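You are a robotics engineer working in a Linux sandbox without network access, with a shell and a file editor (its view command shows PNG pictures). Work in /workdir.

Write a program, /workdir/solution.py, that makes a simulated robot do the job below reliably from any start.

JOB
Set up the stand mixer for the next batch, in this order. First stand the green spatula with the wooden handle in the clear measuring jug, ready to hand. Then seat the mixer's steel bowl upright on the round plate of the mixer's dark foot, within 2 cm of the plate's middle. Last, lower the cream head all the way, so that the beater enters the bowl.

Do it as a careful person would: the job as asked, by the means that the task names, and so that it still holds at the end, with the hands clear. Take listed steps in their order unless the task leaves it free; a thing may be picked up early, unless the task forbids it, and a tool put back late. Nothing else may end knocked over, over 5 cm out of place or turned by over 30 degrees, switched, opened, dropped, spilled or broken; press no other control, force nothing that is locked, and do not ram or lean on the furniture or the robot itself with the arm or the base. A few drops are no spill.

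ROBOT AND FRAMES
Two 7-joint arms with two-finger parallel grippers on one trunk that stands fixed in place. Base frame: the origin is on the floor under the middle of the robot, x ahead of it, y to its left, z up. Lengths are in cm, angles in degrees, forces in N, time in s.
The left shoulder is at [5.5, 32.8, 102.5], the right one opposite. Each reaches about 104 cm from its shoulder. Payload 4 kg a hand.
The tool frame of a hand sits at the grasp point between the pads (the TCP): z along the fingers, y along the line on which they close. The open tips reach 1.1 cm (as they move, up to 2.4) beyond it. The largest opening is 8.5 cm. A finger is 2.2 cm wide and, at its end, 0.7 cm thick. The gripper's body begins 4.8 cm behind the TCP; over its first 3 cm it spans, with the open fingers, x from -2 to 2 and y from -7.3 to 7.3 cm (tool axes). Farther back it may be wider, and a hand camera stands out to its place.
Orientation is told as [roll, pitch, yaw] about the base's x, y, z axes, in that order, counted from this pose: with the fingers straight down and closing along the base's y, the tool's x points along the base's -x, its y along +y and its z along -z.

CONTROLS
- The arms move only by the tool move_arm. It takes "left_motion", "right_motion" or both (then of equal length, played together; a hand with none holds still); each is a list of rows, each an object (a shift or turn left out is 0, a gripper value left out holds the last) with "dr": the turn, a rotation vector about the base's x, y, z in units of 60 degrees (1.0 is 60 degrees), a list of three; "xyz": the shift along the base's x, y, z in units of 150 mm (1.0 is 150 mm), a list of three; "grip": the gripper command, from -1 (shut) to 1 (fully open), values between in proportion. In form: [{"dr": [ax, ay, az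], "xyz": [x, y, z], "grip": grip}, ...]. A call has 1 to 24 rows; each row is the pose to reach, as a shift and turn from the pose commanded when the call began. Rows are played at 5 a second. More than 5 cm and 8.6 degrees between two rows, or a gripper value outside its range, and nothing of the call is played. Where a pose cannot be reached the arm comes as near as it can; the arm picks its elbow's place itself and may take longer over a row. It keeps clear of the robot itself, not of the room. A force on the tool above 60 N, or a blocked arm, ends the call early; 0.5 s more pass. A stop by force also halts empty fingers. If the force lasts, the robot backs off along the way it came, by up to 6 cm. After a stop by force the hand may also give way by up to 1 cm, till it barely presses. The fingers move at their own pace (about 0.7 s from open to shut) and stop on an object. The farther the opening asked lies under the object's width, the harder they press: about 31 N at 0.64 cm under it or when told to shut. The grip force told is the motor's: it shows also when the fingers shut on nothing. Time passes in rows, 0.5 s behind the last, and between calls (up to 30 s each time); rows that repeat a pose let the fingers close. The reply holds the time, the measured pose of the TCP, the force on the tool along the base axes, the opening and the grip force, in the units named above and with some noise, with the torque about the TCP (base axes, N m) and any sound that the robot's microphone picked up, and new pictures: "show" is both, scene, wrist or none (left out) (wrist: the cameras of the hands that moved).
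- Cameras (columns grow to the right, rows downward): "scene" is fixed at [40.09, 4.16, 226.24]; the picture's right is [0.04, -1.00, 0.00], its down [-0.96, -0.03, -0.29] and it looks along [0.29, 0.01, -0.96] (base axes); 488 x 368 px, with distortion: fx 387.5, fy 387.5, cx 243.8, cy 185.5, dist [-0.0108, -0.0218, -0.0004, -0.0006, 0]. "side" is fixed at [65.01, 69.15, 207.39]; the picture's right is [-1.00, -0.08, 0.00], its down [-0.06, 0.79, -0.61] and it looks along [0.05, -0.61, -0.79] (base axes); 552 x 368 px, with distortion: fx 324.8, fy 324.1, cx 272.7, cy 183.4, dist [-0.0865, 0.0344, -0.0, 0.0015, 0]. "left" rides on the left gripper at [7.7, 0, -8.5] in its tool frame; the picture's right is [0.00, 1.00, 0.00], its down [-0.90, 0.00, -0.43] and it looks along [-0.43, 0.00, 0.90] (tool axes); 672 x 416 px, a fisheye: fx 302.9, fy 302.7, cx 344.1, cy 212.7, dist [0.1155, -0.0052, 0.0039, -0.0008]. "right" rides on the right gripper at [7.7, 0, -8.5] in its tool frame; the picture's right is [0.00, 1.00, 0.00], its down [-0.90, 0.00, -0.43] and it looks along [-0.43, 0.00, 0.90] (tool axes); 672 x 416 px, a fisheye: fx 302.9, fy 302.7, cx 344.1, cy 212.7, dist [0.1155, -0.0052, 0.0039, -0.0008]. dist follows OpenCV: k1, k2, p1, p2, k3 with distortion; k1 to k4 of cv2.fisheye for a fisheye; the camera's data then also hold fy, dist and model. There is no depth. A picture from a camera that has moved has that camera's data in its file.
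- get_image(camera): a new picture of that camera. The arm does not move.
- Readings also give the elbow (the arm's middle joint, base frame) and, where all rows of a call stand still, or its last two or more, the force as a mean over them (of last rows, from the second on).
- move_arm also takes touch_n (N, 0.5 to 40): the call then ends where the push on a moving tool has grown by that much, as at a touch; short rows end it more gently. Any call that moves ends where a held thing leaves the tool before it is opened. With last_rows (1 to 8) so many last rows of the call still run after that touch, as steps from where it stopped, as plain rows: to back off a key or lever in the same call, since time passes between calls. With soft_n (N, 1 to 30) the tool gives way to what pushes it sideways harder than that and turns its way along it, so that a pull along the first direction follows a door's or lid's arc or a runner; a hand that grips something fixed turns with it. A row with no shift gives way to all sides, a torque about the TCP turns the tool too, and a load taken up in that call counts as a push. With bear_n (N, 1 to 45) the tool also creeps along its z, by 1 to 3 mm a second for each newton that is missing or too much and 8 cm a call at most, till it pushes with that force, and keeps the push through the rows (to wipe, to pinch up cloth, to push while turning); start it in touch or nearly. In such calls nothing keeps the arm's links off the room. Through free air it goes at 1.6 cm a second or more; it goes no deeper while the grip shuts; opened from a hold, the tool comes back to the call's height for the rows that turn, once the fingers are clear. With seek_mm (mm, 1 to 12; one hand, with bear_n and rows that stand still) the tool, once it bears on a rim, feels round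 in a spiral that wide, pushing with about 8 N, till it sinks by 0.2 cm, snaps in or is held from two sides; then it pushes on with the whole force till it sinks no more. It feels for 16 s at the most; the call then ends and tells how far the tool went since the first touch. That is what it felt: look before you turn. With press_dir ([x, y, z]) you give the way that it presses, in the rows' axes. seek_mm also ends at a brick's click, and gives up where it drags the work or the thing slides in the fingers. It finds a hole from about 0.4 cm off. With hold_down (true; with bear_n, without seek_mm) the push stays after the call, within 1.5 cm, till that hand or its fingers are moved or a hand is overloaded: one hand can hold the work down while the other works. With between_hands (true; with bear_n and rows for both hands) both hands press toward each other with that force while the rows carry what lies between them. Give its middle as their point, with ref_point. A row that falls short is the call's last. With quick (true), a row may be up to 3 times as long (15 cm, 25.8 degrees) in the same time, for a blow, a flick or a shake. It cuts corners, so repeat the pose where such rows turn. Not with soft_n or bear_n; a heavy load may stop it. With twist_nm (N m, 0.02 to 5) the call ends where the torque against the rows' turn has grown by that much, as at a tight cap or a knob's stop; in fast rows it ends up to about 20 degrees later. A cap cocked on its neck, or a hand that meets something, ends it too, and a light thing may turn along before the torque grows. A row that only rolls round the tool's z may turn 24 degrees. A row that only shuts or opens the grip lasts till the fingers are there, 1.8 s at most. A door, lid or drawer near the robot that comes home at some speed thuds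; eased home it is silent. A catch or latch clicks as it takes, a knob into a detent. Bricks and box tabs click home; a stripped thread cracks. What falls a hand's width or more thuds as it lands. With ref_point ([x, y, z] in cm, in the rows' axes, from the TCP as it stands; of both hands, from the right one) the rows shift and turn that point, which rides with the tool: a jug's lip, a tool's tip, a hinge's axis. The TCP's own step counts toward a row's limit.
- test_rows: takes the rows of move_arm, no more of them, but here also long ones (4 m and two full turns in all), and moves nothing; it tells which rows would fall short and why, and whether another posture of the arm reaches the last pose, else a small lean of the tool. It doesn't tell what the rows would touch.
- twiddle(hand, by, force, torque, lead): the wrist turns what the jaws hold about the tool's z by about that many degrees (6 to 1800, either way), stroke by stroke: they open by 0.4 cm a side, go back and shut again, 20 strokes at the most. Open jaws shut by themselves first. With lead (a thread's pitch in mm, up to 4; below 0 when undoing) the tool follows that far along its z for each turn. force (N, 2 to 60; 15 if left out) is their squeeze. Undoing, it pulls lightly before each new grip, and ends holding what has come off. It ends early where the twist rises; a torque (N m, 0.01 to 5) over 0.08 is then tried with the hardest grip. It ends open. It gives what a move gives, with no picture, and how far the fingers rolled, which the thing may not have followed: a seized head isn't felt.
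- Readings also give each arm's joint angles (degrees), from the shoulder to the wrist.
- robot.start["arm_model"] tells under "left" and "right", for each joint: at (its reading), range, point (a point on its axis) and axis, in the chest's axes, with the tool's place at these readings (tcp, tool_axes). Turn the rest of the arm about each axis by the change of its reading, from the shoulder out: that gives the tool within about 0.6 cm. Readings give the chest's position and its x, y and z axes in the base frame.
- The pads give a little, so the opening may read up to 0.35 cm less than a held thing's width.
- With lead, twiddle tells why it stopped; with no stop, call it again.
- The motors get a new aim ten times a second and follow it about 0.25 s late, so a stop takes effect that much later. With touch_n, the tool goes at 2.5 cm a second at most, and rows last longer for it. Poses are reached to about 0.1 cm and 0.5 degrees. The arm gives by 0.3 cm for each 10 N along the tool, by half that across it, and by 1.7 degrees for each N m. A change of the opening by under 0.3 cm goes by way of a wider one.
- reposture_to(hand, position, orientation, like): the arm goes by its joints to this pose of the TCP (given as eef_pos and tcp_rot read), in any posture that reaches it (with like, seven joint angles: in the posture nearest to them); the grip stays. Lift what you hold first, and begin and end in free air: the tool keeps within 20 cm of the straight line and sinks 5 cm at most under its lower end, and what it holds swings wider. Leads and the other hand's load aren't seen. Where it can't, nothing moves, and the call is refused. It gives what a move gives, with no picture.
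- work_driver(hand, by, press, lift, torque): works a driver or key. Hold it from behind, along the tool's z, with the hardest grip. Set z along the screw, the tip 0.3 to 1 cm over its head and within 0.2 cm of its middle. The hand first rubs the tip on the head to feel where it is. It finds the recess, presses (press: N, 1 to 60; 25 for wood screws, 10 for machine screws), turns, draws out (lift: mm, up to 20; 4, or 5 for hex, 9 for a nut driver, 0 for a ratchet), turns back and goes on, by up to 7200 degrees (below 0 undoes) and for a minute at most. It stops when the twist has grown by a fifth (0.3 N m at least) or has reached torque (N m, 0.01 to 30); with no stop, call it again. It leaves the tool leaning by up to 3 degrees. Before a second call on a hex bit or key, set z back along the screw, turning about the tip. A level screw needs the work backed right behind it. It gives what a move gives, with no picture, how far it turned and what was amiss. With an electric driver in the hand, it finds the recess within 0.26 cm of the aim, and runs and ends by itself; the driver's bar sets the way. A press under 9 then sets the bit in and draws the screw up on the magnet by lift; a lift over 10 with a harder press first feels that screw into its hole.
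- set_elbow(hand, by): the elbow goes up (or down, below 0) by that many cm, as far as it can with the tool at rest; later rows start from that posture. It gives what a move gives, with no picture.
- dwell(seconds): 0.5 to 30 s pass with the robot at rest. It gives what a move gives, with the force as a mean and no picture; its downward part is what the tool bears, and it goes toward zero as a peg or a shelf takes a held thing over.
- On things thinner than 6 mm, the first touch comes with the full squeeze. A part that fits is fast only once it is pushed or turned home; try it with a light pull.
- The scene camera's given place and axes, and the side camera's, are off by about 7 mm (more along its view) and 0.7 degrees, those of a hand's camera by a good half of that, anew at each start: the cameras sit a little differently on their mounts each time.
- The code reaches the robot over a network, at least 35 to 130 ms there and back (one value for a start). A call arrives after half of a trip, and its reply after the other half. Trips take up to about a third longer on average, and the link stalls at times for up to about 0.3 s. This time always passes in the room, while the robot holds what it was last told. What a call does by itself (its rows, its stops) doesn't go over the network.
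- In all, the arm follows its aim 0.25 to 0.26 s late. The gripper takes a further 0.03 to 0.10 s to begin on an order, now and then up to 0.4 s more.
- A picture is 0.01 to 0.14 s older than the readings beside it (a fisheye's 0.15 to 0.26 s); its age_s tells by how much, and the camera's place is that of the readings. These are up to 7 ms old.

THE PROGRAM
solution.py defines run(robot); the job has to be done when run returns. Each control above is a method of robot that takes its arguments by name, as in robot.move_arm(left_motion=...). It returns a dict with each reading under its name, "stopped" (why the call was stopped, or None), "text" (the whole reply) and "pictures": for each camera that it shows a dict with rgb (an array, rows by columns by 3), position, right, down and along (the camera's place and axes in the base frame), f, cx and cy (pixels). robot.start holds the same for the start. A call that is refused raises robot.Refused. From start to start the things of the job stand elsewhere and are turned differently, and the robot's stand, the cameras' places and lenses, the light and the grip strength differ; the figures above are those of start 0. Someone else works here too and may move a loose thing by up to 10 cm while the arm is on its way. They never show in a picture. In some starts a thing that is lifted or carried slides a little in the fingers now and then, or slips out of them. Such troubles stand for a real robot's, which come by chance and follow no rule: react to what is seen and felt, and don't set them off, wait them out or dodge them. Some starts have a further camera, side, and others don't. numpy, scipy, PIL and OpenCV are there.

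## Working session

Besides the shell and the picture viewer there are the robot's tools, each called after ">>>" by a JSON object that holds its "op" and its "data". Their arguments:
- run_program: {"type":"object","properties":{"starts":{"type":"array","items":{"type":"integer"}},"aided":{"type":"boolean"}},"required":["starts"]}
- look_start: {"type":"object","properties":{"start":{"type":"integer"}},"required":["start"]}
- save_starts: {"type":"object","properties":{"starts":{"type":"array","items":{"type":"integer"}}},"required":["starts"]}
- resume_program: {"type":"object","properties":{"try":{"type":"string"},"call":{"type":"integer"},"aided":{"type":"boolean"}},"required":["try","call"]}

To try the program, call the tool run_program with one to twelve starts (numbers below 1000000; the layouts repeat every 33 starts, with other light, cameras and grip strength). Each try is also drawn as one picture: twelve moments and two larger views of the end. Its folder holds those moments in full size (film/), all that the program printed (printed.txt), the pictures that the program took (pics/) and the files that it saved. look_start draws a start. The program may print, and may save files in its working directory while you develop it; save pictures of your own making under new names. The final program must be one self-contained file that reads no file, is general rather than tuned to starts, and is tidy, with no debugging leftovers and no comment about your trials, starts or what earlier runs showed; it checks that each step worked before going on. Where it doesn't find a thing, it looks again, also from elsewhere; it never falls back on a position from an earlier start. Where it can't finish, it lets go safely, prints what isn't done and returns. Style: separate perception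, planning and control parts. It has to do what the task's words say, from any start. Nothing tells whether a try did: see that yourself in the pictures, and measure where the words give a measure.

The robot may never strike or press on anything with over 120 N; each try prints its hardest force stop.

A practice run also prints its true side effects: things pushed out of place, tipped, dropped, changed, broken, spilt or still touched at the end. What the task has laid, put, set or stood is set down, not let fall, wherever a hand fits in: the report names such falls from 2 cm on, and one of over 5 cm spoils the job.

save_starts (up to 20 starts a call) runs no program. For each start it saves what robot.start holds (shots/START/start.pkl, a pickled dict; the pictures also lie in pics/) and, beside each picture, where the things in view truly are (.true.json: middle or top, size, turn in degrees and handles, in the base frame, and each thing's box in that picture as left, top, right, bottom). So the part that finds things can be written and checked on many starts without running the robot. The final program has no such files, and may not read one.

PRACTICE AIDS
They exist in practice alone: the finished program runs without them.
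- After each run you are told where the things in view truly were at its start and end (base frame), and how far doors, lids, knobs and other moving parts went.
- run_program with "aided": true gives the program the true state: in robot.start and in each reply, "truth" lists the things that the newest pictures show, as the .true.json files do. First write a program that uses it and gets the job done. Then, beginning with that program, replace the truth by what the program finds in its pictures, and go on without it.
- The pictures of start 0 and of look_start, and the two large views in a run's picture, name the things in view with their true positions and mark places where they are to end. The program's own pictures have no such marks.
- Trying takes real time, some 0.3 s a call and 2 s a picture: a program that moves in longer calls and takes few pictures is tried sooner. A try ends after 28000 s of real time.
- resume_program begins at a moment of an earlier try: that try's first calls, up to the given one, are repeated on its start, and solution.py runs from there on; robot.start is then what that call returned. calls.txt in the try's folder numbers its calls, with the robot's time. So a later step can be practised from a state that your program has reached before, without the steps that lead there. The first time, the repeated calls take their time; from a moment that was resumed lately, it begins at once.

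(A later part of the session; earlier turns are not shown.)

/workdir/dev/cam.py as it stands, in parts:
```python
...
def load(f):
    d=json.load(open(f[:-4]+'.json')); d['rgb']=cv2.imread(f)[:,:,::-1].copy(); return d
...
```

View /workdir/runs/034_start23/pics/000_right.png

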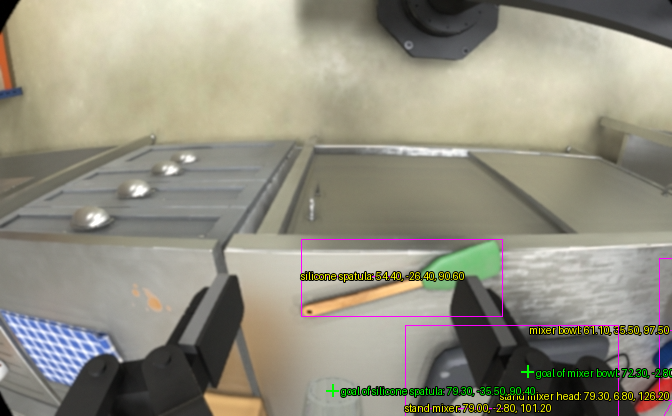

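View /workdir/runs/034_start23/pics/000_side.png

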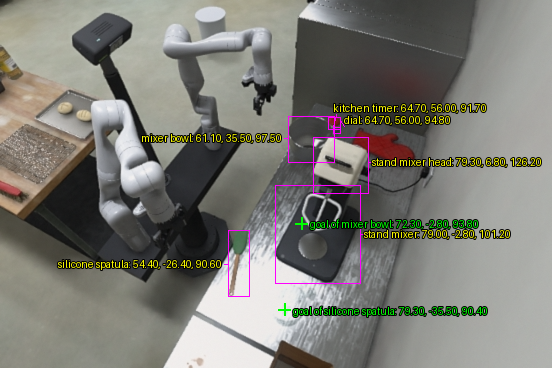

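```bash
cd /workdir && ls runs/033_start23/pics | tail -40 | tr '\n' ' '; echo; cat runs/033_start23/pics/000_side.json; echo; cat runs/033_start23/pics/020_right.json; echo; cat shots/0/pics/000_scene.true.json | head -150
```

```text
176_left.json 176_left.png 177_right.json 177_right.png 178_scene.json 178_scene.png 179_side.json 179_side.png 186_left.json 186_left.png 187_right.json 187_right.png 188_scene.json 188_scene.png 189_side.json 189_side.png 191_left.json 191_left.png 192_right.json 192_right.png 193_scene.json 193_scene.png 194_side.json 194_side.png 202_left.json 202_left.png 203_right.json 203_right.png 204_scene.json 204_scene.png 205_side.json 205_side.png 211_left.json 211_left.png 212_right.json 212_right.png 213_scene.json 213_scene.png 214_side.json 214_side.png 
{"position": [86.51, -61.72, 208.71], "right": [0.9082, 0.4184, 0.0], "down": [0.3449, -0.7486, -0.5663], "along": [-0.237, 0.5143, -0.8242], "f": 322.5, "cx": 272.7, "cy": 183.4, "fy": 321.8, "dist": [-0.0865, 0.0344, -0.0, 0.0015, 0], "model": "radial", "age_s": 0.088}
{"position": [34.36, -24.86, 140.56], "right": [0.5417, -0.8398, -0.0374], "down": [-0.7793, -0.485, -0.3967], "along": [0.315, 0.2441, -0.9171], "f": 302.9, "cx": 344.1, "cy": 212.7, "fy": 302.7, "dist": [0.1155, -0.0052, 0.0039, -0.0008], "model": "fisheye", "age_s": 0.217}
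{"time_s": 0.0, "things": [{"name": "silicone spatula", "centre": [59.8, -18.5, 90.6], "size": [26.6, 5.4, 1.3], "yaw": 102.0, "tilt": 0, "foot_top_z": [90.0, 91.3], "handles": [[60.8, -23.3, 90.7]], "box": [273, 236, 349, 260]}, {"name": "jug", "top": [79.9, -25.9, 90.4], "size": [7.2, 7.2], "yaw": 155.0}, {"name": "mixer bowl", "centre": [83.3, 34.3, 97.5], "size": [23.7, 20.0, 15.0], "yaw": 0.0, "tilt": 0, "foot_top_z": [90.0, 105.0], "handles": [[94.5, 34.3, 100.0]], "box": [129, 138, 191, 204]}, {"name": "stand mixer", "centre": [84.7, 5.0, 101.2], "size": [25.4, 35.0, 22.4], "yaw": -90.0, "tilt": 0, "foot_top_z": [90.0, 112.4], "box": [211, 133, 280, 223]}, {"name": "stand mixer head", "centre": [94.3, 5.0, 126.2], "handles": [[83.1, 5.0, 139.9]], "moves": "turns", "axis": [0.0, 1.0, 0.0], "pivot": [98.2, 5.0, 113.2], "now": 50.0, "shut_open": [0.0, 50.0], "box": [223, 79, 270, 147]}]}
```

```bash
cd /workdir && cat > dev/plate_check.py <<'EOF'
import json, numpy as np, cv2
def proj(c, P):
    P=np.atleast_2d(P)-np.array(c['position'])
    X=np.stack([P@np.array(c['right']),P@np.array(c['down']),P@np.array(c['along'])],1)
    K=np.array([[c['f'],0,c['cx']],[0,c.get('fy',c['f']),c['cy']],[0,0,1.]])
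    if c['model']=='fisheye':
        u,_=cv2.fisheye.projectPoints(X[None],np.zeros(3),np.zeros(3),K,np.array(c['dist'],float))
    else:
        u,_=cv2.projectPoints(X,np.zeros(3),np.zeros(3),K,np.array(c['dist'],float))
    return u.reshape(-1,2)
d='runs/033_start23/pics/'
tiles=[]
a=np.linspace(0,2*np.pi,60)
for n in ['020_right','028_right','036_right','022_side','211_left','212_right']:
    c=json.load(open(d+n+'.json')); im=cv2.imread(d+n+'.png')
    S=4
    big=cv2.resize(im,None,fx=S,fy=S,interpolation=cv2.INTER_CUBIC)
    def put(P,col,r=None):
        u=(proj(c,P)[0]+.5)*S
        cv2.drawMarker(big,tuple(int(v) for v in u),col,cv2.MARKER_CROSS,14,1)
        if r:
            ring=np.array(P)+np.stack([r*np.cos(a),r*np.sin(a),0*a],1)
            cv2.polylines(big,[((proj(c,ring)+.5)*S).astype(np.int32)],True,col,1)
        return u
    u=put([79.6,-9.5,94.0],(0,0,255),2.0)
    put([72.3,-2.8,94.0],(0,255,0),2.0)
    big=cv2.copyMakeBorder(big,300,300,300,300,cv2.BORDER_CONSTANT)
    x,y=int(u[0])+300,int(u[1])+300
    t=big[max(y-230,0):y+230,max(x-230,0):x+230]
    t=cv2.resize(t,(420,420)); cv2.putText(t,n,(5,18),0,.6,(0,255,255),1)
    tiles.append(t)
cv2.imwrite('dev/plate_check.png',np.vstack([np.hstack(tiles[:3]),np.hstack(tiles[3:])]))
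EOF
python3 dev/plate_check.py
```

```text
(no output)
```

View /workdir/dev/plate_check.png

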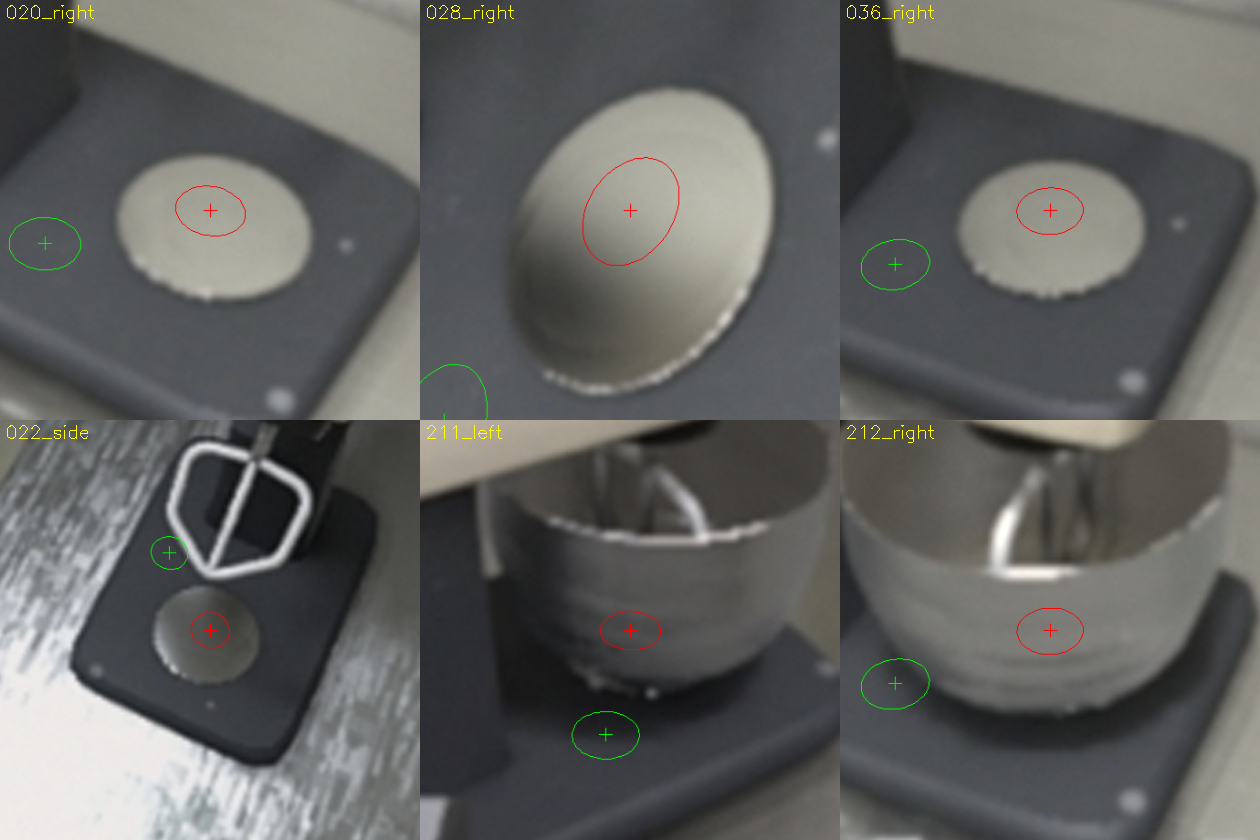

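```bash
cd /workdir && for d in runs/033_start* runs/032_start*; do cmp -s $d/solution.py solution.py && echo -n "same " || echo -n "DIFF($d) "; done; echo
```

```text
same same same same same same same same same same same same same same same same 
```

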